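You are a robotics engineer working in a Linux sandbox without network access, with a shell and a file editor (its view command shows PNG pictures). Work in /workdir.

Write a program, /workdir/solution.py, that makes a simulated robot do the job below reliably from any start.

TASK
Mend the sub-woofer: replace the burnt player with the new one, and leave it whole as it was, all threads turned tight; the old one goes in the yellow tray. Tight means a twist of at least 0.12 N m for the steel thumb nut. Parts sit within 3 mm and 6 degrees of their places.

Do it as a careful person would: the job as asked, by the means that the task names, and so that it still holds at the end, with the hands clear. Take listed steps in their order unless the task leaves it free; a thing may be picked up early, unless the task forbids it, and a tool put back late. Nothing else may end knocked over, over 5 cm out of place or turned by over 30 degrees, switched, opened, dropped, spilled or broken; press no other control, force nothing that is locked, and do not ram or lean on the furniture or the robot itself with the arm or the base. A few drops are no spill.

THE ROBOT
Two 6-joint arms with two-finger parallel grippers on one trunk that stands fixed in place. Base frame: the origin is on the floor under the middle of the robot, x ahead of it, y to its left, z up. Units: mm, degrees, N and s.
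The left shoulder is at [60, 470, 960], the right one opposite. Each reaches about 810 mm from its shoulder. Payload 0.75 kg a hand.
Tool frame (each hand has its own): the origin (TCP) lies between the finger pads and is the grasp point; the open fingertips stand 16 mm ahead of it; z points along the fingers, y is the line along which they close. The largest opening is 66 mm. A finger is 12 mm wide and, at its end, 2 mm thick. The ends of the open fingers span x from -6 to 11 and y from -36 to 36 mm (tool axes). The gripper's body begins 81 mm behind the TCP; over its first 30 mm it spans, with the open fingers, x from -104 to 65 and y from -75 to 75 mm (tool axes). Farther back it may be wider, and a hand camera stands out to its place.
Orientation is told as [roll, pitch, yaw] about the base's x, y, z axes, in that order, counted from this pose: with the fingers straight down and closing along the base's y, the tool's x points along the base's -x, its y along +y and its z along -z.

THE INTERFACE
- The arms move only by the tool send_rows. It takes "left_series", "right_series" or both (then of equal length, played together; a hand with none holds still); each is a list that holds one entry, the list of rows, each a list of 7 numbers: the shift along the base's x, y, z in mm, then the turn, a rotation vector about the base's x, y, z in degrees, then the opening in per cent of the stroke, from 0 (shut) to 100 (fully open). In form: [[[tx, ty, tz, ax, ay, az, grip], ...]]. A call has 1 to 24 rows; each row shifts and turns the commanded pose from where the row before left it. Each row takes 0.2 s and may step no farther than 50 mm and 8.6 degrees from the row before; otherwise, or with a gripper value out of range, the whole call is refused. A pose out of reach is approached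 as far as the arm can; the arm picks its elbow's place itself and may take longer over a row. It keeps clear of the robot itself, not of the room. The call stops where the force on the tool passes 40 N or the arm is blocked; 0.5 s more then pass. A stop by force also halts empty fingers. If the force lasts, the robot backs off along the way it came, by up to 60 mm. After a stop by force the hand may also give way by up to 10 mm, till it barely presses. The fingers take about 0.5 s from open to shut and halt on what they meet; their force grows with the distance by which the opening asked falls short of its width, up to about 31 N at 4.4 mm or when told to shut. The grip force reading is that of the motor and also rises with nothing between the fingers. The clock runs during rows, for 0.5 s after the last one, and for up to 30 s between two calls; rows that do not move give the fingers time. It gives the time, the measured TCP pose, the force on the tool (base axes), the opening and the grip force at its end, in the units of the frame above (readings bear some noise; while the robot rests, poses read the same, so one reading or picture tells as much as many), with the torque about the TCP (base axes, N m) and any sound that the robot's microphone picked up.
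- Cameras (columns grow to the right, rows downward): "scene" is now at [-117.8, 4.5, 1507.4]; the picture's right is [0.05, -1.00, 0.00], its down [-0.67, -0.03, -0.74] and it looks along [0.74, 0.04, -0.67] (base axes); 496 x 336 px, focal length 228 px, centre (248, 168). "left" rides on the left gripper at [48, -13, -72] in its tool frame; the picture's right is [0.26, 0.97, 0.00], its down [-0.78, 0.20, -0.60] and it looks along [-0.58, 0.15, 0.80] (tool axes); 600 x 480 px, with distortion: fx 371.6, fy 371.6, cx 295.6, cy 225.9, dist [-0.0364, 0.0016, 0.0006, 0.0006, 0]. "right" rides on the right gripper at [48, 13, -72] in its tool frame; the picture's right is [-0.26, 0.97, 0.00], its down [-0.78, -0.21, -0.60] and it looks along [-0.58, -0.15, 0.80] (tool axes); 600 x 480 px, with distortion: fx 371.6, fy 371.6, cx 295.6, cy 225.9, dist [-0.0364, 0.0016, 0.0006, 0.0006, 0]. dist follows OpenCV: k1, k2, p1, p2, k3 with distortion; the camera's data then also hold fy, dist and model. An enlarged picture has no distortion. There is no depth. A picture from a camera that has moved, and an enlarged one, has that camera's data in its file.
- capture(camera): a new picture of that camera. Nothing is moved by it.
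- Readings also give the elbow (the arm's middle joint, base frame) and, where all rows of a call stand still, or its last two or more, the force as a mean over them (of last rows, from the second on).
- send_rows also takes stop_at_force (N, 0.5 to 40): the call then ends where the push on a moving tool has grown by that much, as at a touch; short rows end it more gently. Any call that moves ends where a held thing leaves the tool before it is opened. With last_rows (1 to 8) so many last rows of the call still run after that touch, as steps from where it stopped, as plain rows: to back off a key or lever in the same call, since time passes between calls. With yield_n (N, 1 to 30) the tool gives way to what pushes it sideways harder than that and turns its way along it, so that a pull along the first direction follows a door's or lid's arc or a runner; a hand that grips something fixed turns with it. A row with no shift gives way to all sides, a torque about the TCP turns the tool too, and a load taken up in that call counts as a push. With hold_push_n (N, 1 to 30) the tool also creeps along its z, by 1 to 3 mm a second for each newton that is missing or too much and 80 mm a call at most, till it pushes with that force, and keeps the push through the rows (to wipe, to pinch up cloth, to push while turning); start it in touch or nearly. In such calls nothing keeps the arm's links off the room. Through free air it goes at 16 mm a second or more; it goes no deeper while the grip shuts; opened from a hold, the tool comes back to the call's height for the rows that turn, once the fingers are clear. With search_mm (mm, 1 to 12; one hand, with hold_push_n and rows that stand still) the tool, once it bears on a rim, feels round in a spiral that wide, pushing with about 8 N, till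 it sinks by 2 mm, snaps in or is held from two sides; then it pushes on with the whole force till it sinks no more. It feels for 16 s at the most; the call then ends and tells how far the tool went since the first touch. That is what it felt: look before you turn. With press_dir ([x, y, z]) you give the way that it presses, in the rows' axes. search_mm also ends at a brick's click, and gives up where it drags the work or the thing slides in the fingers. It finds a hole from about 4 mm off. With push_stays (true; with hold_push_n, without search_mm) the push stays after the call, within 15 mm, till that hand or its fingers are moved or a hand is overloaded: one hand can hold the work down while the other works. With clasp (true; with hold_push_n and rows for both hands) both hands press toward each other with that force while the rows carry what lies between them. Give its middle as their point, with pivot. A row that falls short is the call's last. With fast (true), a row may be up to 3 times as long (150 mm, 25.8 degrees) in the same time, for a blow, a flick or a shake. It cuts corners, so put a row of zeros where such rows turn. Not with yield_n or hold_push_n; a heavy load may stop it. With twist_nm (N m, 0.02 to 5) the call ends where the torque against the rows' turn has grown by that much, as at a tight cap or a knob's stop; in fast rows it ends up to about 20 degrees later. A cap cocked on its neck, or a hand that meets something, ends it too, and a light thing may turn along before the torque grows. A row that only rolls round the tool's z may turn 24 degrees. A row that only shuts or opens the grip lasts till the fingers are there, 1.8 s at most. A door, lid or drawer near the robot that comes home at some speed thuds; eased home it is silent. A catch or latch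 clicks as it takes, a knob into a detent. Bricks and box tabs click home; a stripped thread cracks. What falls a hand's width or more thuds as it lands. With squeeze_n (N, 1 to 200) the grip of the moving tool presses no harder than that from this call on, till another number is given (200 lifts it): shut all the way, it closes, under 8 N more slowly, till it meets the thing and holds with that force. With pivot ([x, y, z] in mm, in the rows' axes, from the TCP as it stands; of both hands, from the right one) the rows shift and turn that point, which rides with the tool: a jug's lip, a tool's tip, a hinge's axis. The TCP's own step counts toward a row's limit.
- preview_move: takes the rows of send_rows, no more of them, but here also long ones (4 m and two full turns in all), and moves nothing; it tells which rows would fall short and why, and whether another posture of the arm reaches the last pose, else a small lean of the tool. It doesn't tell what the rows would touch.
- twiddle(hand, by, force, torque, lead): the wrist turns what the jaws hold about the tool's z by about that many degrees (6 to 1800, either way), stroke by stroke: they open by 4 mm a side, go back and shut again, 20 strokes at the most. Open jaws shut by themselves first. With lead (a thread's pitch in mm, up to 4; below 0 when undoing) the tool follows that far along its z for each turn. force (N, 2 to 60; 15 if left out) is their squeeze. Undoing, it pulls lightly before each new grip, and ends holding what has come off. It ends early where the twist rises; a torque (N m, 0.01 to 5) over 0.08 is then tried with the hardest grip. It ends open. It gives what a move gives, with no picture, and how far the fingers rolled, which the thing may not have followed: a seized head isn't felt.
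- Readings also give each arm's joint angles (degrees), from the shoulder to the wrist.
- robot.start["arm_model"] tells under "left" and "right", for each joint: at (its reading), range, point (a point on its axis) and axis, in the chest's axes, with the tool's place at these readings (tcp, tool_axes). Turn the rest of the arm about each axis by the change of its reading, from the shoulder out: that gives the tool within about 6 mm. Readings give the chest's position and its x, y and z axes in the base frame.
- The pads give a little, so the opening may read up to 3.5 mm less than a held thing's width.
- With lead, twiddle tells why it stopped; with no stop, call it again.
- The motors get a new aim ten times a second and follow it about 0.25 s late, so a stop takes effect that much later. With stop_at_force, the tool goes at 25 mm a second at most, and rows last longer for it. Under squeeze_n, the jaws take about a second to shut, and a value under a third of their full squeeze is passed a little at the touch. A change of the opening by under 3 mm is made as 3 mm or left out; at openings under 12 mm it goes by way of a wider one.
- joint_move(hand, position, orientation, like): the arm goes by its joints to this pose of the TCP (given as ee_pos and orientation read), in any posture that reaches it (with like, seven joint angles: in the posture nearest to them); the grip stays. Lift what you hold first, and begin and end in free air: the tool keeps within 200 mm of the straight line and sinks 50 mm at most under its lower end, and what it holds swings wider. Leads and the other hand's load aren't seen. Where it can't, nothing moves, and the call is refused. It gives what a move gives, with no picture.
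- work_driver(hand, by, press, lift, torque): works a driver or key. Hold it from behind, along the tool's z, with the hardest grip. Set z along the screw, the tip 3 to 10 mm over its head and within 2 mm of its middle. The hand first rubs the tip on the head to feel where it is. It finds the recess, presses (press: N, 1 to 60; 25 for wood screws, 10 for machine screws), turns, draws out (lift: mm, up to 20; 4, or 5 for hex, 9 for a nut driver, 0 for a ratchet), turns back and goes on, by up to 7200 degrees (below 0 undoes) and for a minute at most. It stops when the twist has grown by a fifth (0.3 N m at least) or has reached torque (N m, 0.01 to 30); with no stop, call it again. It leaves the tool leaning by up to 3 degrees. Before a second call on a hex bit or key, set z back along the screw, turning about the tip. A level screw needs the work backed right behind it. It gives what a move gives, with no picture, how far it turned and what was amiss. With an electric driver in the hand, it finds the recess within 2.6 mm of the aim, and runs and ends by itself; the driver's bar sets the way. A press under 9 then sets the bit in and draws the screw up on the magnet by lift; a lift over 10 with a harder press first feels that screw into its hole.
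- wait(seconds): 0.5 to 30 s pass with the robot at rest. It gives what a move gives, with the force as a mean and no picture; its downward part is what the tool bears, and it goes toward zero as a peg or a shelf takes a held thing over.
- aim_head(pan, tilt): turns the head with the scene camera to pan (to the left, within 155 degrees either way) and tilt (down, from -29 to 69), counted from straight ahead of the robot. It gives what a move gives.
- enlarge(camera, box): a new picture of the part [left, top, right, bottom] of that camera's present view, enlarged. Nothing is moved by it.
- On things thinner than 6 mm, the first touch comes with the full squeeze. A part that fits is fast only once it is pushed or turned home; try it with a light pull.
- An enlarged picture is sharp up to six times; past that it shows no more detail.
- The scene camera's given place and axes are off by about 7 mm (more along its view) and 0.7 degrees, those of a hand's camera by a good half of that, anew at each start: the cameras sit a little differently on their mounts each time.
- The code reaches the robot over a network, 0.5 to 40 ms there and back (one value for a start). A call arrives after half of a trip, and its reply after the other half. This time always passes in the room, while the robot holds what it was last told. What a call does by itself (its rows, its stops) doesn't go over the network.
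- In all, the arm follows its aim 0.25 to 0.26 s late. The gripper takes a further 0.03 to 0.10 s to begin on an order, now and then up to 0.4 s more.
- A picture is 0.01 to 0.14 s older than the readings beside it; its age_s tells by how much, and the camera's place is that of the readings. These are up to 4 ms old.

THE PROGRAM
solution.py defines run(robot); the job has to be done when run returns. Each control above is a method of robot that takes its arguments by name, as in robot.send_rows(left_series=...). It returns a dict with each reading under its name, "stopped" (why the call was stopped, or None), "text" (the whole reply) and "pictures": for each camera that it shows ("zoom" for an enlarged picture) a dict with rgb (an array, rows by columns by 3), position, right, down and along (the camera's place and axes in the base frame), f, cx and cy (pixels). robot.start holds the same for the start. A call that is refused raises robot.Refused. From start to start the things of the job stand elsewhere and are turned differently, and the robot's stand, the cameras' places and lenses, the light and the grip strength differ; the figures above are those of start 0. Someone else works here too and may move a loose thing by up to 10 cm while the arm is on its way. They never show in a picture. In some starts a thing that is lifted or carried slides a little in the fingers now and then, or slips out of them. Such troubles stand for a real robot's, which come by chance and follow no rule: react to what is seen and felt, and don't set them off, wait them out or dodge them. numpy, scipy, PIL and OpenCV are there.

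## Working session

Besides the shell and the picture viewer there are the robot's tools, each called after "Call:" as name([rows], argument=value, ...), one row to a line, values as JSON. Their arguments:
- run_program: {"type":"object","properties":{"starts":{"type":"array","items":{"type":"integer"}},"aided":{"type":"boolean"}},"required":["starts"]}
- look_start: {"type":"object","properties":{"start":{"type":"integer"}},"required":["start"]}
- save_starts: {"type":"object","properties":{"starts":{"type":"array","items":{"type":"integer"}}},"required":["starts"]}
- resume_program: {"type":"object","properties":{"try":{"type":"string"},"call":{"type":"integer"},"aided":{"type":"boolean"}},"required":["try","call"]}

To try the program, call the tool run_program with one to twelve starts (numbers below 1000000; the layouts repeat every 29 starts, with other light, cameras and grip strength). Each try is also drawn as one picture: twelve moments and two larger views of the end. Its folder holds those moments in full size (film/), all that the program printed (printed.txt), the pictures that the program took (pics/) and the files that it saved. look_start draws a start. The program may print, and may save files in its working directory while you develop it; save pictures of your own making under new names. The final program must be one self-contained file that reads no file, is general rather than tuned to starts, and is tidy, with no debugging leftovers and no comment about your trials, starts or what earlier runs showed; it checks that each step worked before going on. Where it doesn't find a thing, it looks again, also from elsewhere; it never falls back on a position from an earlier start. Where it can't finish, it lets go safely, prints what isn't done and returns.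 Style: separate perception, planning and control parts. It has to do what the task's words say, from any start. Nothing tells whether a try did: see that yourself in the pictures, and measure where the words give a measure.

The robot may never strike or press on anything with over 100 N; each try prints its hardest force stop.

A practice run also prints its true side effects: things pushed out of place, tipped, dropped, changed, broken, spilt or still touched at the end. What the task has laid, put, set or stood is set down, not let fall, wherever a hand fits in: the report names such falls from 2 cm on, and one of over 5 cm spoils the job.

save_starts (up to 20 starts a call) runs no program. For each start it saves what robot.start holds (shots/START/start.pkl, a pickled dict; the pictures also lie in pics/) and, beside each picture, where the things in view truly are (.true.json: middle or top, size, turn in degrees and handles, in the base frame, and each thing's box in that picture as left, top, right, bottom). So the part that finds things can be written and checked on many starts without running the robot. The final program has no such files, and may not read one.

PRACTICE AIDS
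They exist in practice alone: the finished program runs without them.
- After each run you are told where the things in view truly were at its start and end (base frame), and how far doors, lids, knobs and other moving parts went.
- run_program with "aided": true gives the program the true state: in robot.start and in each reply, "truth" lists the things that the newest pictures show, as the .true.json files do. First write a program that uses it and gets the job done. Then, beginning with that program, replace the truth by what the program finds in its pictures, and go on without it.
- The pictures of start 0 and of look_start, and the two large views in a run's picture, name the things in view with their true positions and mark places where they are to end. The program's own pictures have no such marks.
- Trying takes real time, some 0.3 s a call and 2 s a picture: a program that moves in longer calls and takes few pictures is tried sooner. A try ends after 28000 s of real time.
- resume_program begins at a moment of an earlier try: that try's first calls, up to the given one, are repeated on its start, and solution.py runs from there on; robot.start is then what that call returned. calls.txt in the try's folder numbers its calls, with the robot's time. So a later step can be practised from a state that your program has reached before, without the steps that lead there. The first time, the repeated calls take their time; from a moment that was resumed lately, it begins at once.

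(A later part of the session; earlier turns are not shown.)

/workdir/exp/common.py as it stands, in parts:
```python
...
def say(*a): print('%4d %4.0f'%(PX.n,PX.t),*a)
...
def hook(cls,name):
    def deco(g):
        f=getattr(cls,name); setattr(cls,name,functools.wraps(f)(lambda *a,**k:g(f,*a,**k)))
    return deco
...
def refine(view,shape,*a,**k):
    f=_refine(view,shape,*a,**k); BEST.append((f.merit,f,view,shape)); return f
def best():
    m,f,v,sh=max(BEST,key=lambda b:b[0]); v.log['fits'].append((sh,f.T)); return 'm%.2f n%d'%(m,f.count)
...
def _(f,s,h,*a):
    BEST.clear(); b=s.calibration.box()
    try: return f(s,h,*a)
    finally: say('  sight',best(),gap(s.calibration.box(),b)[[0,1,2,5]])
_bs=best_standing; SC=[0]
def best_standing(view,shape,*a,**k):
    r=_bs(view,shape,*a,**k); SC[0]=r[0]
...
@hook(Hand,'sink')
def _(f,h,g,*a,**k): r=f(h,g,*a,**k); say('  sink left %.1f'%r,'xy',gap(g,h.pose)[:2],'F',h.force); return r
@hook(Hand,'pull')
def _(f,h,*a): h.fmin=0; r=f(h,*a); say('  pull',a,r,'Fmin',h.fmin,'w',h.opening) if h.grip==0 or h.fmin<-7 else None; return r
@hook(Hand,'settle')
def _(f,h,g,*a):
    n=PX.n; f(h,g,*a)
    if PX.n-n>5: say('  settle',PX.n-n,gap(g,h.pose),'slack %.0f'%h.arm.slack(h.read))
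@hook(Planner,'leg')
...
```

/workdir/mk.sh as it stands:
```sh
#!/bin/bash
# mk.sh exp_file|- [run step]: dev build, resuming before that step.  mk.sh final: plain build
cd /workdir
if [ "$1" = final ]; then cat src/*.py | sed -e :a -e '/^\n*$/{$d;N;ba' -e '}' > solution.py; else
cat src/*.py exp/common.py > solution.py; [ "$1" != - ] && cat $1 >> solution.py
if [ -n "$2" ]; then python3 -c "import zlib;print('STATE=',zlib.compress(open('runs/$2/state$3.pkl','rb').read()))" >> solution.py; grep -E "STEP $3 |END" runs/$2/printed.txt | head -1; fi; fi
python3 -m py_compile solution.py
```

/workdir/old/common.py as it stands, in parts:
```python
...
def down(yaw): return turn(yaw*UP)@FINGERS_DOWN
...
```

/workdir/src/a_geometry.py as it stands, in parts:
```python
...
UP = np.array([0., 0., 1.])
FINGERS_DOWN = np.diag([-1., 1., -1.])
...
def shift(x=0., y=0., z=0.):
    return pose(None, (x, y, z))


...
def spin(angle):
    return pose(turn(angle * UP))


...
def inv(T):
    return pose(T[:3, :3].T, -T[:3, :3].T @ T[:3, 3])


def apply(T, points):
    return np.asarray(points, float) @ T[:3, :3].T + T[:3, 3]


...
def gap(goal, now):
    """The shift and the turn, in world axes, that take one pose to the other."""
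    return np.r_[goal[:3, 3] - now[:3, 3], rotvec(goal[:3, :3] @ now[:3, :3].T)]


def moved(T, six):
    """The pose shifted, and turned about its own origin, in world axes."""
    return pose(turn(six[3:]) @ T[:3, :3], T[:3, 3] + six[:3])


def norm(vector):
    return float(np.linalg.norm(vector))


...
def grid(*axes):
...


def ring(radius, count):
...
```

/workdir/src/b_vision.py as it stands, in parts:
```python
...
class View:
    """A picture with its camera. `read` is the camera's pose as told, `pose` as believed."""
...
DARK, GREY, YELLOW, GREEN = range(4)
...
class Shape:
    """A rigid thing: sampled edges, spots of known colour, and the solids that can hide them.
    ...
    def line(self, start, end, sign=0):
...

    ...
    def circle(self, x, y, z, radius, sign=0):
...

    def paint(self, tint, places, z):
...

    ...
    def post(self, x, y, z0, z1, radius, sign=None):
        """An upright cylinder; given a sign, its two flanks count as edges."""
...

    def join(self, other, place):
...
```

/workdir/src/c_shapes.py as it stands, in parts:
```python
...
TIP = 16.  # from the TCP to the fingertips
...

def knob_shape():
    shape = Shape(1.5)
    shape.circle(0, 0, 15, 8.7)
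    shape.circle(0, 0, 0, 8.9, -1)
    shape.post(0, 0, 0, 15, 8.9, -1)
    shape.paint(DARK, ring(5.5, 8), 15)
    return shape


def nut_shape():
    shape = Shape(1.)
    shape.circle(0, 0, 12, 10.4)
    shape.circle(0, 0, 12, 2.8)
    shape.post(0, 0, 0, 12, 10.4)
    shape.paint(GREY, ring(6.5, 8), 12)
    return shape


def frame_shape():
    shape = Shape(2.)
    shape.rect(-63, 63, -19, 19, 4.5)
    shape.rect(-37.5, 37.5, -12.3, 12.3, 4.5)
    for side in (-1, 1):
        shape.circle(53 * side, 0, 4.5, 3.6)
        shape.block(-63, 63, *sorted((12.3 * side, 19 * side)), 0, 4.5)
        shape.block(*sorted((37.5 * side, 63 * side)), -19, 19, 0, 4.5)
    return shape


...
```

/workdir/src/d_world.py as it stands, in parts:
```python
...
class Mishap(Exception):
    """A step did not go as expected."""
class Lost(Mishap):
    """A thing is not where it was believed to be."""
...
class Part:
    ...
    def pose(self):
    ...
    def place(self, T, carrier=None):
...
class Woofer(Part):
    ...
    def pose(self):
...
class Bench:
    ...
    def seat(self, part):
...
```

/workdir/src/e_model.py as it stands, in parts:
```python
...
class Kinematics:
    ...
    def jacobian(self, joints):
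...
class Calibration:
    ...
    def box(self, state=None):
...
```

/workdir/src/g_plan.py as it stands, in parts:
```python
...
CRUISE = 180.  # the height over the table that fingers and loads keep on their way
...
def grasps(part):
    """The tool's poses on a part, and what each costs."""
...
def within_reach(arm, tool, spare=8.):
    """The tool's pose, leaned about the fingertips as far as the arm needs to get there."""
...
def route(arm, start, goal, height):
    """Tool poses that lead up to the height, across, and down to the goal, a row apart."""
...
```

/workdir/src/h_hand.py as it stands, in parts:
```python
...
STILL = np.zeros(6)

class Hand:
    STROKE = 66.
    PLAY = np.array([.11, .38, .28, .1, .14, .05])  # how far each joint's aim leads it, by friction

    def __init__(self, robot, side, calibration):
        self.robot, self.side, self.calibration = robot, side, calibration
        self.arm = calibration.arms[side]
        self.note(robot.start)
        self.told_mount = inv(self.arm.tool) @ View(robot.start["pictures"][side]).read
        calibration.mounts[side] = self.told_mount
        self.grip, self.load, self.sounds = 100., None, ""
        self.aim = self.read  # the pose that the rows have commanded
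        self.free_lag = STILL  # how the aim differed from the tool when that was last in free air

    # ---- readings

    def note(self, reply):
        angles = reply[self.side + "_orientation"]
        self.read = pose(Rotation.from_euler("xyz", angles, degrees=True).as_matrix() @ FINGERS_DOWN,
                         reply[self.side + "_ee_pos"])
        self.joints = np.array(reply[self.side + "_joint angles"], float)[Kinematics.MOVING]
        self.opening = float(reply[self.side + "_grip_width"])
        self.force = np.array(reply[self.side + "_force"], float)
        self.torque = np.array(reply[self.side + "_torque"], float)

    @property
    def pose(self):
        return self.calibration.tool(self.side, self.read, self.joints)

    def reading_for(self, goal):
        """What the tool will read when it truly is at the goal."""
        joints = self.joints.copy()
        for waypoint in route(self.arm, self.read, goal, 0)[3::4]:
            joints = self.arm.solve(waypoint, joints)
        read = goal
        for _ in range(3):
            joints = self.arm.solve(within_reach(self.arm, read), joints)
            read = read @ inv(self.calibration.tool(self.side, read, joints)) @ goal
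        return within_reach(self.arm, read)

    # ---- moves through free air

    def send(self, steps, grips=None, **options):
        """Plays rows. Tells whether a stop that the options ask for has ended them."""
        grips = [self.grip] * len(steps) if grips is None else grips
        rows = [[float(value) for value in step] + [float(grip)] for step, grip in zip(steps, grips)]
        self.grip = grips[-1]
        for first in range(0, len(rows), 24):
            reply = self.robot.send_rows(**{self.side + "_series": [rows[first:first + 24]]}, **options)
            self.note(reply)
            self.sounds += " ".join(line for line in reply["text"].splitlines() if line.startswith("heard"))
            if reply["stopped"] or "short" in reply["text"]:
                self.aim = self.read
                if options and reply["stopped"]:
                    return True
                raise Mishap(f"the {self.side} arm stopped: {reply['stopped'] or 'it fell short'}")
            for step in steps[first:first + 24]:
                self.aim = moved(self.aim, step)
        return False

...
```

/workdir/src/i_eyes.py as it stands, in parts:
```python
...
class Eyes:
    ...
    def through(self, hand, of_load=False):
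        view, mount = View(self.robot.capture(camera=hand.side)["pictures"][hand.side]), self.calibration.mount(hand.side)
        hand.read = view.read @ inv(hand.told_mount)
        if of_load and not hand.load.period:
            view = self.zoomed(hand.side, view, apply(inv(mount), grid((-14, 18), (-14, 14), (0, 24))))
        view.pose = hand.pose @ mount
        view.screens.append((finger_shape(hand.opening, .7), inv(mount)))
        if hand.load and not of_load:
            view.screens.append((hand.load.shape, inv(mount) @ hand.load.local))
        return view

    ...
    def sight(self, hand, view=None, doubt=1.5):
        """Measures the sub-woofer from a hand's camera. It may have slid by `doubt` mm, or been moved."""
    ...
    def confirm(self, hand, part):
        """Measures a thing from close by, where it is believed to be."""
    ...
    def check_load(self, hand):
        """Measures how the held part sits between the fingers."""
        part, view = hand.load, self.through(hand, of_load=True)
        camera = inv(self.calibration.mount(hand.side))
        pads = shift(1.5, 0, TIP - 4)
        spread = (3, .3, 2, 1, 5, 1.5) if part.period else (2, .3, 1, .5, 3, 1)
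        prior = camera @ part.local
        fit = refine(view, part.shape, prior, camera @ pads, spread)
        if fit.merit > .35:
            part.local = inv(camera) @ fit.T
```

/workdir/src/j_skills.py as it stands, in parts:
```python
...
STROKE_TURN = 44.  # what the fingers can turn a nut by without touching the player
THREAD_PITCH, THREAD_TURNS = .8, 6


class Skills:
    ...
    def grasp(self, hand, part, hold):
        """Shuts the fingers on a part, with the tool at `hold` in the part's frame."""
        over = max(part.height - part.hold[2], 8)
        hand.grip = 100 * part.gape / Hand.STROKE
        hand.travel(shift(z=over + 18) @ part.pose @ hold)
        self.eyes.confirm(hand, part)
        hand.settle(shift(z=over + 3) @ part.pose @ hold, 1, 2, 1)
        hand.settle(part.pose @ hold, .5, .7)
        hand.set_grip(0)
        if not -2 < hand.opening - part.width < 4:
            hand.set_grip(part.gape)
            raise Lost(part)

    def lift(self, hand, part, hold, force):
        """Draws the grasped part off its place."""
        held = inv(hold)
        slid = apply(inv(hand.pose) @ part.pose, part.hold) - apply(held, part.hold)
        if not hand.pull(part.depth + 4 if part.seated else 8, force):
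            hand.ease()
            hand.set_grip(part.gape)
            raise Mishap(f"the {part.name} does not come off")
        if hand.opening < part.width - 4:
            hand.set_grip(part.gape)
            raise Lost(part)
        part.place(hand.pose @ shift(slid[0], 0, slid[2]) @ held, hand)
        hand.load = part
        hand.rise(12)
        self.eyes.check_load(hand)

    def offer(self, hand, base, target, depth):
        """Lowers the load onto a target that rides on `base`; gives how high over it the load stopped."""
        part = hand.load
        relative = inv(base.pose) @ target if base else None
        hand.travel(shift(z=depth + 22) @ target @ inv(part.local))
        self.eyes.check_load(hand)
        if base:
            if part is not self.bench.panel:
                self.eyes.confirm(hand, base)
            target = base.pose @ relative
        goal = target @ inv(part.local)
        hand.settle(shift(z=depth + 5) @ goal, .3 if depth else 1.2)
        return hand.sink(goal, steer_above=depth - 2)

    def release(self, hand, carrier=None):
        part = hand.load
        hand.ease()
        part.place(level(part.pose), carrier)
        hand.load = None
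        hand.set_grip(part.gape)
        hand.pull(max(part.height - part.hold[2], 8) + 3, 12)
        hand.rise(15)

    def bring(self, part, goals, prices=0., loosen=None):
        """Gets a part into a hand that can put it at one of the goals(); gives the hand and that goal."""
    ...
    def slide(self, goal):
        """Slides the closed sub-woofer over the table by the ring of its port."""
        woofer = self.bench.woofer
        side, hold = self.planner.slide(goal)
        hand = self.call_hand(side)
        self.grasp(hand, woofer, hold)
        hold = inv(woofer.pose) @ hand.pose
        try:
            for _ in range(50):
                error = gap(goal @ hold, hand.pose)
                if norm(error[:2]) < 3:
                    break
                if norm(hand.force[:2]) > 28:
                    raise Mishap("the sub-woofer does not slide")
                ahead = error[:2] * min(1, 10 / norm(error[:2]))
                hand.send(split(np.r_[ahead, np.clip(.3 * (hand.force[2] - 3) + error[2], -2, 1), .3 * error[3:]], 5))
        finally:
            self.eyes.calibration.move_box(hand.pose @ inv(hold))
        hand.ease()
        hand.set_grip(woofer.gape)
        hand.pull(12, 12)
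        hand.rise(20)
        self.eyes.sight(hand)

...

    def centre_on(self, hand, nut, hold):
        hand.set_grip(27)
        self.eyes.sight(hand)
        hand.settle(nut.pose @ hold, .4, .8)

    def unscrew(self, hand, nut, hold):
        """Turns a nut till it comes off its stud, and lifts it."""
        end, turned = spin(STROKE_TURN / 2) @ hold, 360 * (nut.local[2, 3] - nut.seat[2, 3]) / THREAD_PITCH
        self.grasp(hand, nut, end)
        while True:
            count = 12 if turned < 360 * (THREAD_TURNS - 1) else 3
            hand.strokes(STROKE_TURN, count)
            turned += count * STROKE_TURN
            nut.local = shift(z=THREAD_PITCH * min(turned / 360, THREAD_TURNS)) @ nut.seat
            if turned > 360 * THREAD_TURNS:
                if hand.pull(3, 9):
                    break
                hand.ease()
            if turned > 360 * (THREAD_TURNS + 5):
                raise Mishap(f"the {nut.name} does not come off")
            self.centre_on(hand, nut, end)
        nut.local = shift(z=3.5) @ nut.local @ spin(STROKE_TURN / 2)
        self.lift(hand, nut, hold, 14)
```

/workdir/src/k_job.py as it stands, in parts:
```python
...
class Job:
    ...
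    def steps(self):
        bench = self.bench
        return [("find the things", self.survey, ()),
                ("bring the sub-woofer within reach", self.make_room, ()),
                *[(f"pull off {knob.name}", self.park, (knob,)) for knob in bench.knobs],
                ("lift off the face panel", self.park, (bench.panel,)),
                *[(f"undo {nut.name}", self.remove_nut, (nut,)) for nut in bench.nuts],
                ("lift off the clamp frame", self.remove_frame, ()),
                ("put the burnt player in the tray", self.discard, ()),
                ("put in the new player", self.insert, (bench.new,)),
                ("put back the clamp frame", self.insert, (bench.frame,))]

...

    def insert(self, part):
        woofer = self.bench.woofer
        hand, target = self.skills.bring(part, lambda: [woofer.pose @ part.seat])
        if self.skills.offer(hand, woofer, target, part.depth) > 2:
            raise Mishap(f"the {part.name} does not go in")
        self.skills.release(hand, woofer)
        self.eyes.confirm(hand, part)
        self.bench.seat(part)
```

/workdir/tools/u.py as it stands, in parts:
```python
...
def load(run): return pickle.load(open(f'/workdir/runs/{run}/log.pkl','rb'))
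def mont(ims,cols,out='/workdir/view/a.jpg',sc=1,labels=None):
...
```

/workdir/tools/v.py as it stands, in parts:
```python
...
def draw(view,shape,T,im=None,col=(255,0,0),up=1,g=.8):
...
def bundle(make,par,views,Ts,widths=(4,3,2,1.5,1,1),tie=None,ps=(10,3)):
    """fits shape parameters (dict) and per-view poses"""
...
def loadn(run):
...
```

View /workdir/view/a.jpg

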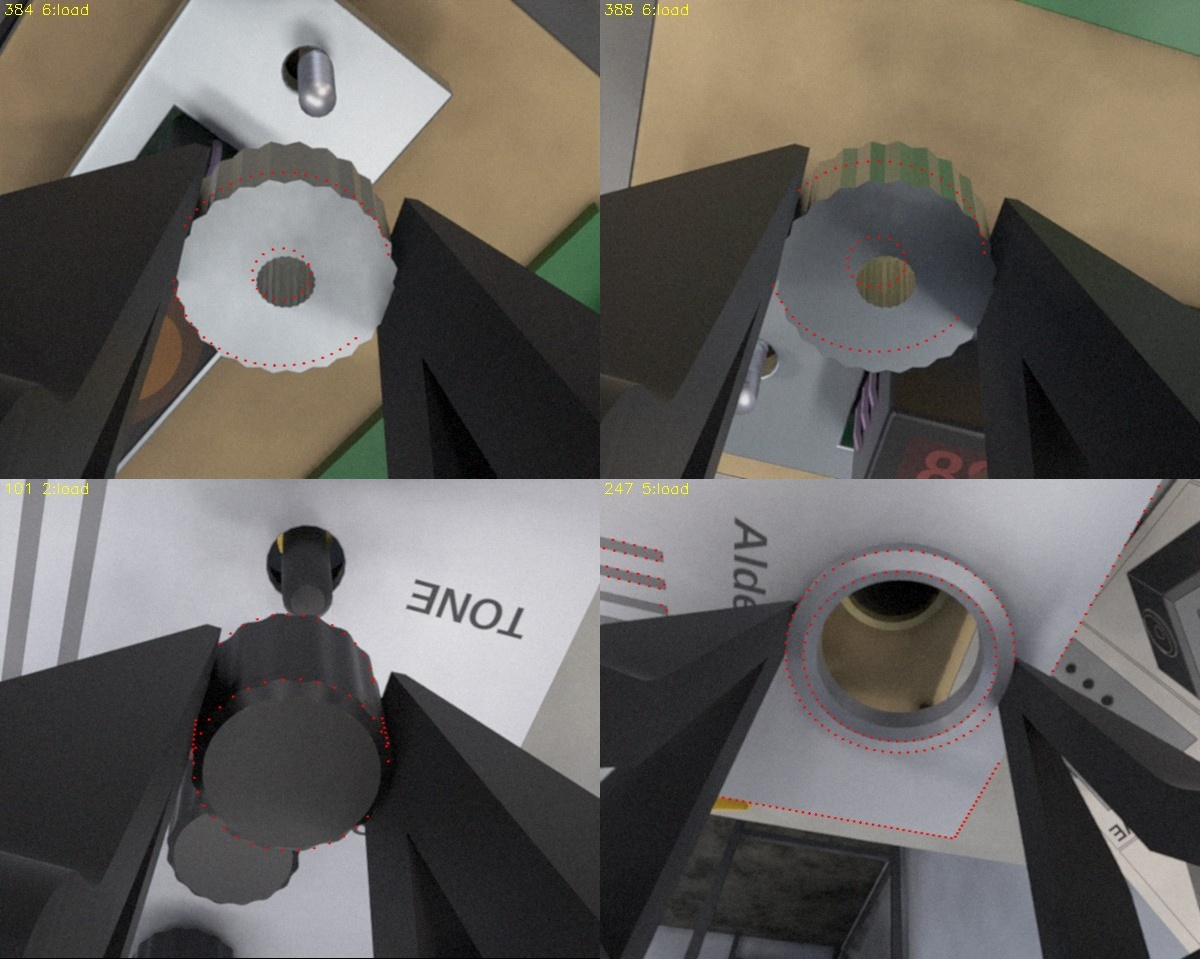

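```bash
cd /workdir && cat tools/v.py | cut -c1-220; grep -n "def mont" -A8 tools/u.py | cut -c1-160; python3 - <<'E'
import json,glob
f=glob.glob('/workdir/shots/0/pics/*scene*.true.json')[0]
for t in json.load(open(f)) if isinstance(json.load(open(f)),list) else json.load(open(f))['things']:
    if 'knob' in t['name']: print(t); break
E
```

```text
import sys,glob; sys.path[:0]=['/workdir/tools']
from u import *
exec(''.join(open(f).read() for f in sorted(glob.glob('/workdir/src/*.py'))))
def mkview(l):
    v=View(l['pic']); v.pose=l['pose']
    if l.get('mount') is not None: v.screens=[(finger_shape(l['opening'],.7),inv(l['mount']))]
    return v
def draw(view,shape,T,im=None,col=(255,0,0),up=1,g=.8):
    im=cv2.resize(gam(view.rgb,g),None,fx=up,fy=up,interpolation=cv2.INTER_CUBIC) if im is None else im
    for u in outline(view,shape,T)[1]: cv2.circle(im,tuple(np.round(((u+.5)*up-.5)*16).astype(int)),10,col,-1,cv2.LINE_AA,4)
    return im
def ortho(v,T,x0,x1,y0,y1,z,S=3,g=1):
    X,Y=np.meshgrid(np.arange(x0,x1,1/S),np.arange(y1,y0,-1/S)); uv=v.project(apply(T,np.dstack([X,Y,X*0+z]))).astype(np.float32)
    o=gam(cv2.remap(v.rgb,uv[...,0],uv[...,1],cv2.INTER_CUBIC),g); st=20 if S<4 else 10
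    for x in range(-200,201,st):
        if x0<x<x1: cv2.putText(o,str(x),(int((x-x0)*S)-10,o.shape[0]-3),0,.35,(255,0,255))
        for y in range(-200,201,st): cv2.circle(o,(int((x-x0)*S),int((y1-y)*S)),1,(255,0,255),-1)
    for y in range(-200,201,st): cv2.putText(o,str(y),(1,int((y1-y)*S)+4),0,.35,(255,0,255))
    return o
def truthpose(l,name,k=0):
    t=[t for t in l['truth'] if name in t['name'] and 'centre' in t][k]; return shift(*t['centre'][:2],t['foot_top_z'][0])@spin(t['yaw']+90)
def bundle(make,par,views,Ts,widths=(4,3,2,1.5,1,1),tie=None,ps=(10,3)):
    """fits shape parameters (dict) and per-view poses"""
    keys=list(par); x=np.array([par[k] for k in keys],float)+1e-3*np.arange(len(keys)); x0=x.copy(); Ts=list(Ts); n=len(x); tie=tie or list(range(len(views)))
    def allp(x,eye):
        s=make(**dict(zip(keys,x))); h=s.hides; s.hides=lambda p,e:np.zeros(len(p),bool); return s.edges(eye),h
    for wd in widths:
        m=max(tie)+1; H=np.diag(np.r_[np.full(n,1/25),np.tile([ps[0]**-2.]*3+[ps[1]**-2.]*3,m)]); b=np.r_[(x0-x)/25,np.zeros(6*m)]; sh=[]
        for v,T,i in zip(views,Ts,tie):
            eye=inv(T)[:3,3]; (P,D,S),h=allp(x,eye); Pc=apply(T,P); uv=v.project(Pc); t=unit(v.project(apply(T,P+.1*D))-uv); nn=np.c_[t[:,1],-t[:,0]]
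            ok=~h(P,eye)&v.inside(uv)&~v.screened(Pc)&(Pc[:,2]>15)
            if ok.sum()<5: sh.append(0); continue
            d,w=nearest_edges(v,uv[ok],nn[ok],S[ok],wd*(v.focal[0]/370)**.7); sh.append(w.mean()); J=np.zeros((ok.sum(),len(b)))
            f=lambda Q:((v.project(apply(T,Q))-uv)*nn).sum(1)[ok]/1e-5
            for k in range(n): J[:,k]=f(allp(x+1e-5*np.eye(n)[k],eye)[0][0])
            for k in range(6): J[:,n+6*i+k]=f(apply(motion(1e-5*np.eye(6)[k]),P))
            H+=J.T@(J*w[:,None]); b+=J.T@(w*d)
        dx=np.linalg.solve(H,b); x+=dx[:n]; Ts=[T@motion(dx[n+6*i:n+6*i+6]) for T,i in zip(Ts,tie)]
    sd=np.sqrt(np.diag(np.linalg.inv(H))); print(' '.join('%s=%.2f(%.2f)'%a for a in zip(keys,x,sd)),np.round(sh,2))
    return make(**dict(zip(keys,x))),Ts
class Un(pickle.Unpickler):
    def persistent_load(s,i): return globals()[i]
def loadn(run):
    L=Un(open(f'/workdir/runs/{run}/log.pkl','rb')).load()
    for l in L: l['pic']['rgb']=cv2.imdecode(l['pic']['rgb'],1)
    return L
def nview(l):
    v=View(l['pic']); v.pose=l['pose']; v.screens=l['screens']; return v
def shown(l):
    v=nview(l); im=gam(v.rgb,.8).copy()
    for (sh,T),c in zip(l['fits'][::-1],((255,0,0),(0,0,255),(255,0,255))): draw(v,sh,T,im,c)
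    return im
3:def mont(ims,cols,out='/workdir/view/a.jpg',sc=1,labels=None):
4-    h=max(i.shape[0] for i in ims); w=max(i.shape[1] for i in ims)
5-    rows=(len(ims)+cols-1)//cols
6-    M=np.zeros((rows*h,cols*w,3),np.uint8)
7-    for k,i in enumerate(ims):
8-        i=np.ascontiguousarray(i if i.ndim==3 else np.dstack([i]*3)).astype(np.uint8).copy()
9-        cv2.putText(i,str(labels[k] if labels else k),(3,int(14/min(sc,1))),0,0.5/min(sc,1),(255,255,0),1 if sc>0.6 else 2)
10-        M[k//cols*h:k//cols*h+i.shape[0],k%cols*w:k%cols*w+i.shape[1]]=i
11-    if sc!=1: M=cv2.resize(M,None,fx=sc,fy=sc,interpolation=cv2.INTER_AREA if sc<1 else cv2.INTER_CUBIC)
{'name': 'black control knob', 'centre': [419.0, 138.0, 890.0], 'size': [18.0, 18.0, 15.0], 'yaw': -90.0, 'tilt': 0, 'foot_top_z': [883.0, 898.0]}
```

```bash
cd /workdir && cat > /tmp/k.py <<'E'
exec(open('/workdir/tools/v.py').read())
np.set_printoptions(precision=1,suppress=True)
def small(l,f0=372):
    p=dict(l['pic']); k=f0/p['f']; p['rgb']=cv2.resize(p['rgb'],None,fx=k,fy=k,interpolation=cv2.INTER_AREA)
    for a in ('f','cx','cy'): p[a]*=k
    p.pop('fy',None); v=View(p); v.screens=l['screens']; return v
K=[l for l in loadn('019_start0') if 'load' in l['tag'] and l['n']<222]; N=[l for l in loadn('020_start0') if 'load' in l['tag']]
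def knob(rt=7.7,r=8.8,h=13.8):
    s=Shape(1.); s.circle(0,0,15,rt); s.circle(0,0,h,r); s.circle(0,0,0,r,-1); s.post(0,0,0,h,r,-1); s.post(0,0,h,15,rt); return s
def nut(r=10.4,b=2.8):
    s=Shape(1.); s.circle(0,0,12,r); s.circle(0,0,0,r); s.circle(0,0,12,b); s.post(0,0,0,12,r); return s
ims=[]
for L,mk,par,hz in ((K,knob,dict(rt=7.7,r=8.8,h=13.8),4),(N,nut,dict(r=10.4,b=2.8),4.5)):
    V=[small(l) for l in L]; Ts=[]
    for l,v in zip(L,V):
        cam=inv(l['mount']); loc=inv(shift(z=hz+4)@pose(FINGERS_DOWN)@shift(-1.5,0,4-TIP)); pads=shift(1.5,0,TIP-4)
        fits=[refine(v,mk(),cam@loc,cam@pads,(3,.5,3,.7,5,1),cam@shift(x,0,z)@loc) for x,z in grid((-3,0,3),(-3,0,3))]
        f=max(fits,key=lambda f:f.merit); Ts.append(f.T); print(l['n'],'%.2f'%f.merit,gap(inv(cam)@f.T,loc),np.sqrt(np.diag(f.covariance)),(100*np.array([f.merit for f in fits])).astype(int))
    sh,T2=bundle(mk,par,V,Ts,widths=(1.5,1,1),ps=(.5,1))
    ims+=[draw(v,mk(),T,up=1.5,g=.6) for v,T in zip(V,Ts)]
mont(ims,4)
E
rm -f view/a.jpg; python3 /tmp/k.py
```

```text
101 0.43 [ 0.5  0.4 -2.5  0.  -1.2  0. ] [0.1 0.  0.2 0.3 0.3 1. ] [38 43 43 43 43 42 42 36 30]
104 0.47 [ 0.2  0.7 -0.5 -0.5  6.5  0.1] [0.1 0.  0.2 0.4 0.3 1. ] [46 47 45 45 45 45 45 39 32]
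151 0.46 [ 0.3  0.5 -2.9 -0.1 -1.  -0. ] [0.1 0.  0.2 0.3 0.3 1. ] [40 46 45 46 45 46 43 32 29]
154 0.49 [ 0.3  0.5 -2.9  0.1 -0.9  0. ] [0.1 0.  0.2 0.3 0.3 1. ] [47 48 48 48 48 48 48 39 33]
194 0.54 [ 0.6  0.6 -1.8 -0.2 -1.3 -0. ] [0.1 0.  0.2 0.3 0.3 1. ] [48 52 53 53 53 53 53 45 34]
197 0.48 [ 0.2  0.8  0.2 -0.1  6.2  0. ] [0.1 0.  0.2 0.4 0.3 1. ] [46 47 44 44 45 45 45 39 32]
rt=7.83(0.03) r=8.76(0.03) h=13.70(0.07) [0.5 0.5 0.5 0.6 0.6 0.5]
384 0.69 [-4.5  1.3  3.7 -1.  -5.4 -0.2] [0.1 0.  0.2 0.4 0.3 1. ] [69 69 69 68 69 46 46 16 21]
388 0.61 [-4.9  1.3  4.1 -0.7 -5.9 -0.2] [0.1 0.  0.2 0.4 0.3 1. ] [61 61 61 61 61 40 39 16 17]
r=10.42(0.05) b=2.82(0.05) [0.8 0.7]
```

View /workdir/view/a.jpg

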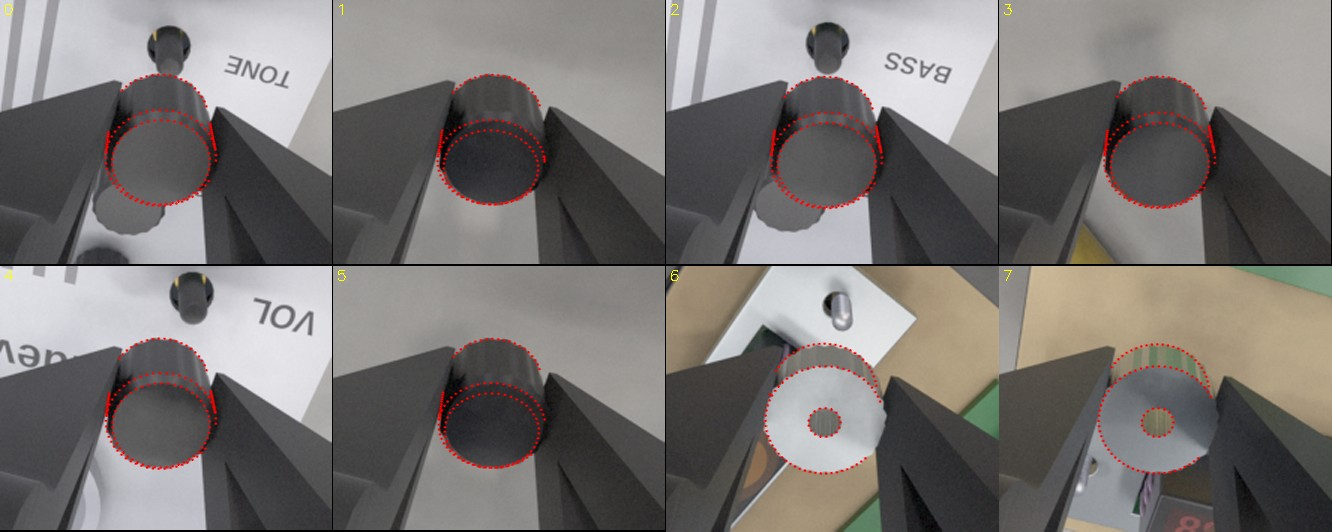

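```bash
cd /workdir && cp -r src old/src_1 && python3 - <<'E'
import re
def sub(f,a,b):
    s=open(f).read(); assert a in s,(f,a); open(f,'w').write(s.replace(a,b,1))
def cut(f,a,z,b):
    s=open(f).read(); i=s.index(a); j=s.index(z,i) if z else len(s); open(f,'w').write(s[:i]+b+s[j:])
open('tools/ed.py','w').write('''def sub(f,a,b):
    f='/workdir/'+f; s=open(f).read(); assert a in s,(f,a); open(f,'w').write(s.replace(a,b,1))
def cut(f,a,z,b):
    f='/workdir/'+f; s=open(f).read(); i=s.index(a); j=s.index(z,i) if z else len(s); open(f,'w').write(s[:i]+b+s[j:])
''')
H='src/h_hand.py'
cut(H,'class Hand:','    # ---- readings','''class Hand:
    """The joints are soft and sticky. The tool stops at a repeatable place only if it comes down
    to it the same way each time, and it follows small shifts much better than small turns."""
    STROKE = 66.
    STIFFNESS = np.array([43, 265, 227, 78, 37, 10.])  # of the joints, in N m for a radian
    SAG, DRAG = 5., 12.  # the loads, in N, by which the tool hangs under its aim at rest, and going up

    def __init__(self, robot, side, calibration):
        self.robot, self.side, self.calibration = robot, side, calibration
        self.arm = calibration.arms[side]
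        self.note(robot.start)
        self.told_mount = inv(self.arm.tool) @ View(robot.start["pictures"][side]).read
        calibration.mounts[side] = self.told_mount
        self.grip, self.load, self.sounds = 100., None, ""
        self.aim = moved(self.read, self.SAG * self.give())  # the pose that the rows have commanded
        self.free_lag = STILL  # how the aim differed from the tool when that last came down in free air
        self.slanted = 0.  # the strain that the aim is set aside for

''')
sub(H,'''np.array(reply[self.side + "_force"], float)''','''np.array(reply.get(self.side + "_mean force", reply[self.side + "_force"]), float)''')
sub(H,'''    def reading_for(''','''    @property
    def strain(self):
        """How far the aim pulls upward on the tool, in mm."""
        return self.aim[2, 3] - self.read[2, 3] - self.free_lag[2]

    def give(self):
        """How the aim has to leave the tool for each newton of a plumb pull."""
        J = self.arm.jacobian(self.joints)
        return J @ np.degrees(np.degrees(J[2]) / 1000 / self.STIFFNESS)

    def miss(self, goal):
        """The way from the fingertips, or from the foot of their load, to where they are at the goal."""
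        point = self.load.local[:3, 3] if self.load else TIP * UP
        return apply(goal, point) - apply(self.pose, point)

    def reading_for(''')
cut(H,'    def send(',None,'''    def send(self, steps, grips=None):
        grips = [self.grip] * len(steps) if grips is None else grips
        rows = [[float(value) for value in step] + [float(grip)] for step, grip in zip(steps, grips)]
        self.grip = grips[-1]
        for first in range(0, len(rows), 24):
            reply = self.robot.send_rows(**{self.side + "_series": [rows[first:first + 24]]})
            self.note(reply)
            self.sounds += " ".join(line for line in reply["text"].splitlines() if line.startswith("heard"))
            for step in steps[first:first + 24]:
                self.aim = moved(self.aim, step)
            trouble = reply["stopped"] or "short by" in reply["text"] and "a move fell short"
            if trouble:
                self.aim, self.free_lag, self.slanted = pose(self.aim[:3, :3], self.read[:3, 3]), STILL, 0.
                if norm(gap(self.aim, self.read)) > 3:
                    self.aim = self.read
            if self.load and self.opening < self.load.width - 8:
                part, self.load = self.load, None
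                part.place(part.pose)
                raise Lost(part)
            if trouble:
                raise Mishap(trouble)

    def follow(self, aims, pause=1):
        aims = [self.aim] + aims
        self.send([step for here, there in zip(aims, aims[1:]) for step in split(gap(there, here), 45)] + [STILL] * pause)

    def run_up(self, aim):
        """The pose over an aim from which every joint takes up its play on the way down."""
        outward = self.arm.outward(aim[:3, 3])
        return within_reach(self.arm, shift(*(25 * UP - 2 * outward + 3 * np.cross(UP, outward))) @ aim, 2)

    def come_down(self, way, aim):
        self.follow(way + [moved(aim, gap(way[-1], aim) * share) for share in (1, .6, .25, 0)], 2)
        self.free_lag, self.slanted = gap(self.aim, self.read), 0.

    def travel(self, goal):
        """Goes to a pose by way of a height at which hand and load pass over everything."""
        hanging = TIP
        if self.load:
            hanging = max(TIP, self.pose[2, 3] - apply(self.load.pose, np.concatenate(self.load.shape.corners))[:, 2].min())
        height = self.calibration.box()[2, 3] + CRUISE + hanging + self.read[2, 3] - self.pose[2, 3] + 10
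        change = gap(goal, self.pose)
        if norm(change[:2]) < 8 and norm(change[3:]) < 8:
            height = 0
        aim = self.reading_for(goal)
        self.come_down(route(self.arm, self.aim, self.run_up(aim), height), aim)

    def settle(self, goal, across=.5, along=1.5):
        """Comes down to a nearby goal again and again, with a better aim each time, till it is there."""
        wanted = self.reading_for(goal)
        for attempt in range(7):
            miss, twist = self.miss(goal), gap(wanted, self.read)[3:]
            askew = norm(twist[:2]) > 1.2 or abs(twist[2]) > .7
            if attempt and not askew and norm(miss[:2]) < across and abs(miss[2]) < along:
                return
            if attempt > 1 and (miss[2] < -4 or self.force[2] > 9):
                raise Mishap(f"something is in the way of the {self.side} hand")
            miss *= np.where(np.abs(miss) < (1, 1, 2), .7, 1)
            aim = moved(self.aim, gap(wanted, self.read)) if askew and attempt < 3 else shift(*miss) @ self.aim
            aim = within_reach(self.arm, aim, 3)
            top = self.run_up(aim)
            self.come_down([moved(self.aim, gap(top, self.aim) / 2), top], aim)

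    def rise(self, height):
        strain = self.DRAG * self.give()[2]
        start = moved(self.aim, self.slant(strain) + np.r_[0, 0, max(strain - self.strain, 0), 0, 0, 0])
        self.follow([within_reach(self.arm, shift(z=z) @ start, 3) for z in np.linspace(0, height, int(height / 8) + 2)])

    def retire(self):
        """Goes out of the way of the other arm and of the scene camera."""
        side = np.sign(self.arm.shoulder[1])
        goal = pose(FINGERS_DOWN, self.arm.shoulder + (190, -40 * side, 130))
        if norm(gap(goal, self.pose)[:3]) > 40:
            self.travel(goal)

    # ---- moves in touch

    def set_grip(self, opening):
        self.send([STILL], [float(np.clip(100 * opening / self.STROKE, 0, 100))])

    def slant(self, strain):
        """The step aside that makes a plumb force of a strain."""
        give, change, self.slanted = self.give(), strain - self.slanted, strain
        return change * give / give[2] * (1, 1, 0, 1, 1, 1)

    def ease(self):
        """Takes back whatever the hand presses or pulls with, without moving it."""
        self.slanted = self.SAG * self.give()[2]
        self.send(split(self.free_lag + self.SAG * self.give() - gap(self.aim, self.read), 8) + [STILL])

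    def inch(self, height, toward=None):
        """A short step up or down, steered toward the plumb line through a pose."""
        aside = (0, 0) if toward is None else np.clip(.6 * self.miss(toward)[:2], -1, 1)
        strain = self.strain + height / 2 if abs(self.strain) > 3 or height > 0 else 0
        self.send([np.r_[aside, height, 0, 0, 0] + self.slant(strain), STILL])

    def sink(self, goal, steer_above=0.):
        """Goes down over the goal till it bears lightly, or is 8 mm under it; gives the height left."""
        for _ in range(30):
            height = -self.miss(goal)[2]
            if self.strain < -4 and self.force[2] > 4.5 or self.strain < -12 or height < -8:
                break
            self.inch(-4, goal if height > steer_above and self.strain > -3 else None)
        return -self.miss(goal)[2]

    def press(self, force):
        """Presses down with up to that force; tells whether something clicked home."""
        self.sounds = ""
        while self.force[2] < force and norm(self.force) < 35 and self.strain > -60 and "click" not in self.sounds:
            self.inch(-3)
        return "click" in self.sounds

    def pull(self, height, force):
        """Draws straight up with up to that force; tells whether it rose that far with no great load."""
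        start = self.pose
        self.ease()
        while self.force[2] > -force and self.strain < 60:
            self.inch(3, start)
            risen = -self.miss(start)[2]
            if risen > 3.5 and self.force[2] < -11:
                return False
            if risen >= height:
                return True
        return False

    def stroke(self, angle, end, count=1, squeezed_to=0.):
        """Opens, rolls back, grips and turns by the angle, anticlockwise from above, to the pose `end`."""
        twist = gap(end, self.pose)[3:]
        fix = np.r_[np.clip(.6 * self.miss(end), -4, 4), np.clip(.5 * twist, -3, 3) * (norm(twist) > 1.5)]
        half = np.r_[0, 0, 0, -moved(self.aim, fix)[:3, 2] * angle / 2]
        wide, shut = 100 * 28 / self.STROKE, 100 * squeezed_to / self.STROKE
        steps = [STILL, STILL, -half, -half, STILL, half, half, STILL] * count
        steps[1] = fix
        self.send(steps, ([wide] * 4 + [shut] * 4) * count)


def split(six, pace):
    """A move as rows of at most that many mm, and of a turn that a row allows."""
    count = int(max(1, np.ceil(norm(six[:3]) / pace), np.ceil(norm(six[3:]) / 7.5)))
    return [six / count] * count


''')
C='src/c_shapes.py'
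cut(C,'def knob_shape','def frame_shape','''def knob_shape():
    shape = Shape(1.2)
    shape.circle(0, 0, 15, 8)
    shape.circle(0, 0, 13.7, 8.9)
    shape.circle(0, 0, 0, 8.9, -1)
    shape.post(0, 0, 0, 13.7, 8.9, -1)
    shape.post(0, 0, 13.7, 15, 8)
    shape.paint(DARK, ring(5.5, 8), 15)
    return shape


def nut_shape():
    shape = Shape(1.)
    shape.circle(0, 0, 12, 10.4)
    shape.circle(0, 0, 0, 10.4)
    shape.circle(0, 0, 12, 2.8)
    shape.post(0, 0, 0, 12, 10.4)
    shape.paint(GREY, ring(6.5, 8), 12)
    return shape


''')
I='src/i_eyes.py'
cut(I,'        if of_load and not hand.load.period','        view.pose = hand.pose @ mount','')
cut(I,'        prior = camera @ part.local',None,'''        fit = max((refine(view, part.shape, camera @ part.local, camera @ pads, spread, camera @ shift(x, 0, z) @ part.local)
                   for x, z in grid((0, -3, 3), (0, 3))), key=lambda fit: fit.merit)
        if fit.merit > .3:
            part.local = inv(camera) @ fit.T


''')
J='src/j_skills.py'
cut(J,'        hand.settle(shift(z=over + 3)','        hand.set_grip(0)','        hand.settle(part.pose @ hold, .8, 1.2)\n')
cut(J,'    def lift(','        if hand.opening < part.width - 4','''    def lift(self, hand, part, hold, force):
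        """Draws the grasped part off its place."""
        held = inv(hold)
        slid = apply(inv(hand.pose) @ part.pose, part.hold) - apply(held, part.hold)
        if not hand.pull(part.depth + 1 if part.seated else 5, force):
            hand.ease()
            hand.set_grip(part.gape)
            raise Mishap(f"the {part.name} does not come off")
''')
sub(J,'        hand.rise(12)\n','        hand.rise(15)\n')
sub(J,'hand.settle(shift(z=depth + 5) @ goal, .3 if depth else 1.2)','hand.settle(shift(z=depth + 5) @ goal, .4 if depth else 1.5, 2)')
sub(J,'''        hand.pull(max(part.height - part.hold[2], 8) + 3, 12)
        hand.rise(15)
''','''        hand.rise(max(part.height - part.hold[2], 8) + 20)
''')
sub(J,'''        hand.pull(12, 12)
        hand.rise(20)
''','''        hand.rise(35)
''')
cut(J,'    def centre_on',None,'''    def unscrew(self, hand, nut, hold):
        """Turns a nut till it comes off its stud, and lifts it."""
        end, turned = spin(STROKE_TURN / 2) @ hold, 360 * (nut.local[2, 3] - nut.seat[2, 3]) / THREAD_PITCH
        self.grasp(hand, nut, end)
        hand.ease()
        while True:
            for _ in range(2):
                hand.stroke(STROKE_TURN, nut.pose @ end, 2)
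            turned += 4 * STROKE_TURN
            nut.local = shift(z=THREAD_PITCH * min(turned / 360, THREAD_TURNS)) @ nut.seat
            if turned > 360 * THREAD_TURNS:
                if hand.pull(3, 9):
                    break
                hand.ease()
            if turned > 360 * (THREAD_TURNS + 5):
                raise Mishap(f"the {nut.name} does not come off")
            self.eyes.sight(hand)
        nut.local = shift(z=3.5) @ nut.local @ spin(STROKE_TURN / 2)
        self.lift(hand, nut, hold, 14)

    def screw_on(self, hand, nut, hold):
        """Turns a nut that sits on its stud till it is tight."""
        end = spin(-STROKE_TURN / 2) @ hold
        for count in range(int(360 * (THREAD_TURNS + 3) / STROKE_TURN)):
            hand.stroke(-STROKE_TURN, nut.pose @ end, squeezed_to=nut.width - .5)
            nut.local = shift(z=THREAD_PITCH * max(THREAD_TURNS - count * STROKE_TURN / 360, 0)) @ nut.seat
            if hand.torque[2] > .1:
                return
            if count % 5 == 4:
                self.eyes.sight(hand)
        raise Mishap(f"the {nut.name} does not get tight")


''')
K='src/k_job.py'
sub(K,'''("put back the clamp frame", self.insert, (bench.frame,))]''','''("put back the clamp frame", self.insert, (bench.frame,)),
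                *[(f"screw on {nut.name}", self.fit_nut, (nut,)) for nut in bench.nuts],
                ("press the face panel home", self.insert, (bench.panel, PUSH_FIT)),
                *[(f"press {knob.name} home", self.insert, (knob, PUSH_FIT)) for knob in bench.knobs]]''')
cut(K,'    def insert(',None,'''    def insert(self, part, force=0.):
        woofer = self.bench.woofer
        hand, target = self.skills.bring(part, lambda: [woofer.pose @ part.seat])
        if self.skills.offer(hand, woofer, target, part.depth) > (part.depth - 2 if force else 2):
            raise Mishap(f"the {part.name} does not go in")
        if force:
            hand.press(force)
        self.skills.release(hand, woofer)
        self.eyes.confirm(hand, part)
        self.bench.seat(part)

    def fit_nut(self, nut):
        woofer, raised = self.bench.woofer, shift(z=THREAD_PITCH * THREAD_TURNS) @ nut.seat
        hand, target = self.skills.bring(nut, lambda: [woofer.pose @ raised @ spin(angle) for angle in (0, 180)])
        if self.skills.offer(hand, woofer, target, nut.depth - THREAD_PITCH * THREAD_TURNS) > 3:
            raise Mishap(f"the {nut.name} does not go on")
        hand.ease()
        hand.load = None
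        self.bench.seat(nut)
        nut.local = raised
        self.skills.screw_on(hand, nut, min(grasps(nut)[0], key=lambda hold: norm(gap(nut.pose @ hold, hand.pose))))


''')
sub(J,'THREAD_PITCH, THREAD_TURNS = .8, 6\n','THREAD_PITCH, THREAD_TURNS = .8, 6\nPUSH_FIT = 30.\n')
X='exp/common.py'
sub(X,"say('  sink left %.1f'%r,'xy',gap(g,h.pose)[:2],'F',h.force)","say('  sink left %.1f'%r,'xy',h.miss(g)[:2],'F',h.force)")
sub(X,"if PX.n-n>5: say('  settle',PX.n-n,gap(g,h.pose),","if PX.n-n>3: say('  settle',PX.n-n,h.miss(g),gap(g,h.pose)[3:],")
sub(X,"""    finally: say('  sight',best(),gap(s.calibration.box(),b)[[0,1,2,5]])""","""    finally:
        t=best(); d=gap(s.calibration.box(),b)[[0,1,2,5]]
        if norm(d)>2.5 and CTX[-1]!='0' or float(t[1:5])<.58: say('  sight',t,d)""")
sub(X,"@hook(Hand,'settle')","""@hook(Hand,'press')
def _(f,h,*a): z=h.pose[2,3]; r=f(h,*a); say('  press',r,'F',h.force,'dz %.1f'%(h.pose[2,3]-z),'strain %.0f'%h.strain); return r
@hook(Skills,'grasp')
def _(f,s,h,p,*a):
    f(s,h,p,*a)
    if GRASP_PICS: v=s.eyes.through(h); v.log.update(tag='grasp '+p.name,part=p.pose)
GRASP_PICS=False
@hook(Hand,'settle')""")
E
cat > exp/s.py <<'E'
STOP=12; GRASP_PICS=True
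E
./mk.sh exp/s.py
```

```text
(no output)
```

Call:
run_program(starts=[0], aided=true)

```text
start 0: the program ran to its end; ended at 922 s after 491 calls; force stops 0; side effects: sub cabinet was pushed out of place; sub panel is still touched; picture: runs/025_start0/film.png
truly, at the start (base frame, mm): new player middle [597.0, -63.0, 756.0], turned 128.0 degrees; sub-woofer face panel middle [495.0, 100.0, 870.0], turned -90.0 degrees; black control knob middle [419.0, 138.0, 890.0], turned -90.0 degrees; black control knob middle [455.0, 138.0, 890.0], turned -90.0 degrees; black control knob middle [491.0, 138.0, 890.0], turned -90.0 degrees; burnt player middle [465.0, 62.0, 866.0], turned -90.0 degrees; yellow tray top [383.0, -103.0, 744.0], turned 105.0 degrees; small sub-woofer middle [495.0, 100.0, 817.0], turned -90.0 degrees; yellow tray middle [383.0, -103.0, 751.0], turned 105.0 degrees
truly, at the end (base frame, mm): new player middle [416.0, 123.0, 866.0], turned -87.0 degrees; clamp frame middle [377.0, 321.0, 774.0], turned -59.0 degrees; steel thumb nut middle [371.0, 160.0, 856.0], turned -144.0 degrees; sub-woofer face panel middle [411.0, 323.0, 760.0], turned -89.0 degrees; black control knob middle [298.0, -27.0, 747.0], turned -119.0 degrees; black control knob middle [562.0, 324.0, 747.0], turned -88.0 degrees; black control knob middle [609.0, 309.0, 747.0], turned -120.0 degrees; burnt player middle [386.0, -111.0, 760.0], turned -149.0 degrees; yellow tray top [383.0, -103.0, 744.0], turned 105.0 degrees; small sub-woofer middle [444.0, 163.0, 817.0], turned -87.0 degrees; rear right speaker middle [575.0, 475.0, 792.0], turned -90.0 degrees; front right speaker middle [575.0, 570.0, 792.0], turned -90.0 degrees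; yellow audio lead middle [383.0, 652.0, 742.0]; red audio lead middle [455.0, 665.0, 743.0]; sub-woofer leaflet middle [759.0, 217.0, 873.0], turned -98.0 degrees; test player middle [575.0, 683.0, 777.0], turned -90.0 degrees
eg left stance [0. 0. 0.] lean 20 [ 383.3 -106.5] -60 True
 397  756   pull (5, 32) True Fmin -5.1 w 20.8
 399  757   load m0.51 n251 [ 0.8  0.2 -0.3  0.9 -0.1 -0.5] w 20.8
 399  757   leg left stance [0. 0. 0.] lean 20 [ 383.3 -106.5] -60 True
 402  764   load m0.48 n252 [-0.7  0.6  1.2 -1.5 -0.2  0.6] w 20.8
 403  764   see yellow tray 0.58 [ 0.8 -0.6 -1.7 -0.4]
 407  771   sink left 2.7 xy [-0.3  1.2] F [-6.8 12.7  6.9]
 411  775   see burnt player 0.48 [-1.5  3.8 -0.7  1.7]
 411  775 STEP 10 put in the new player
 411  775   leg right stance [0. 0. 0.] lean 30 [375.  10.] 20 False
 415  789   see new player 0.70 [ -2.   -0.7   1.  179.9]
 415  789   leg right stance [0. 0. 0.] lean 30 [375.  10.] -160 False
 417  794   see new player 0.72 [ 1.9  0.8 -1.7 -0. ]
 422  805   settle 5 [-0.7  0.1  0.5] [ 0.2 -0.1 -0.2] slack 39
 429  811   pull (5, 15) True Fmin -6.9 w 20.8
 431  812   load m0.73 n238 [-1.1  0.5  1.5  0.2  0.7  0. ] w 20.8
 431  812   leg right stance [0. 0. 0.] lean 30 [375.  10.] -160 False
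 434  820   load m0.74 n237 [ 0.   0.  -0.1  0.   0.1  0. ] w 20.8
 438  829   settle 4 [ 0.6  1.1 -0.1] [-0.2 -0.1  0.1] slack 115
 441  832   sink left 0.2 xy [-2.2 -2.7] F [-2.4 -4.8  8.7]
 445  836   see new player 0.65 [-2.7 -0.1 -2.6 -2.7]
 445  836   leg left stance [-8.  0.  0.] lean 0 [418.3 121.1] 2 True
 449  849   see new player 0.59 [ 2.   0.4 -3.2  0.5]
 449  849   leg left stance [-8.  0.  0.] lean 0 [418.3 121.1] 2 True
 452  858   see new player 0.65 [0.9 0.7 0.2 0. ]
 456  866   settle 4 [-0.5  0.3  0. ] [ 0.1 -0.1  0.1] slack 24
 465  874   pull (5, 15) True Fmin -5.8 w 21.1
 467  876   load m0.64 n267 [-0.5  1.  -0.4 -3.6  1.2 -0.3] w 21.1
 467  876   leg left stance [0. 0. 0.] lean 0 [418.3 121.1] 2 True
 470  886   load m0.66 n264 [ 0.6 -0.  -0.4  0.1 -0.4  0.1] w 21.1
 477  899   settle 6 [ 0.  -0.4 -0.4] [-0.4  0.1  0.6] slack 98
 481  903   sink left -0.4 xy [-0.6  0. ] F [ 0.9  1.4 16.1]
 485  907   see new player 0.61 [-0.7  0.1 -0.5 -0.3]
 485  907 STEP 11 put back the clamp frame
 487  912   see clamp frame 0.81 [ 0.  -1.2 -0.3  0.1]
 489  918   see clamp frame 0.66 [ 0.4  1.5 -0.4 -0.1]
                                                                           ~^^^^^^^^^^
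  File "solution.py", line 1830, in _
    n=PX.n; f(h,g,*a)
            ~^^^^^^^^
  File "solution.py", line 1213, in settle
    raise Mishap(f"something is in the way of the {self.side} hand")
<run_path>.Mishap: something is in the way of the left hand
```

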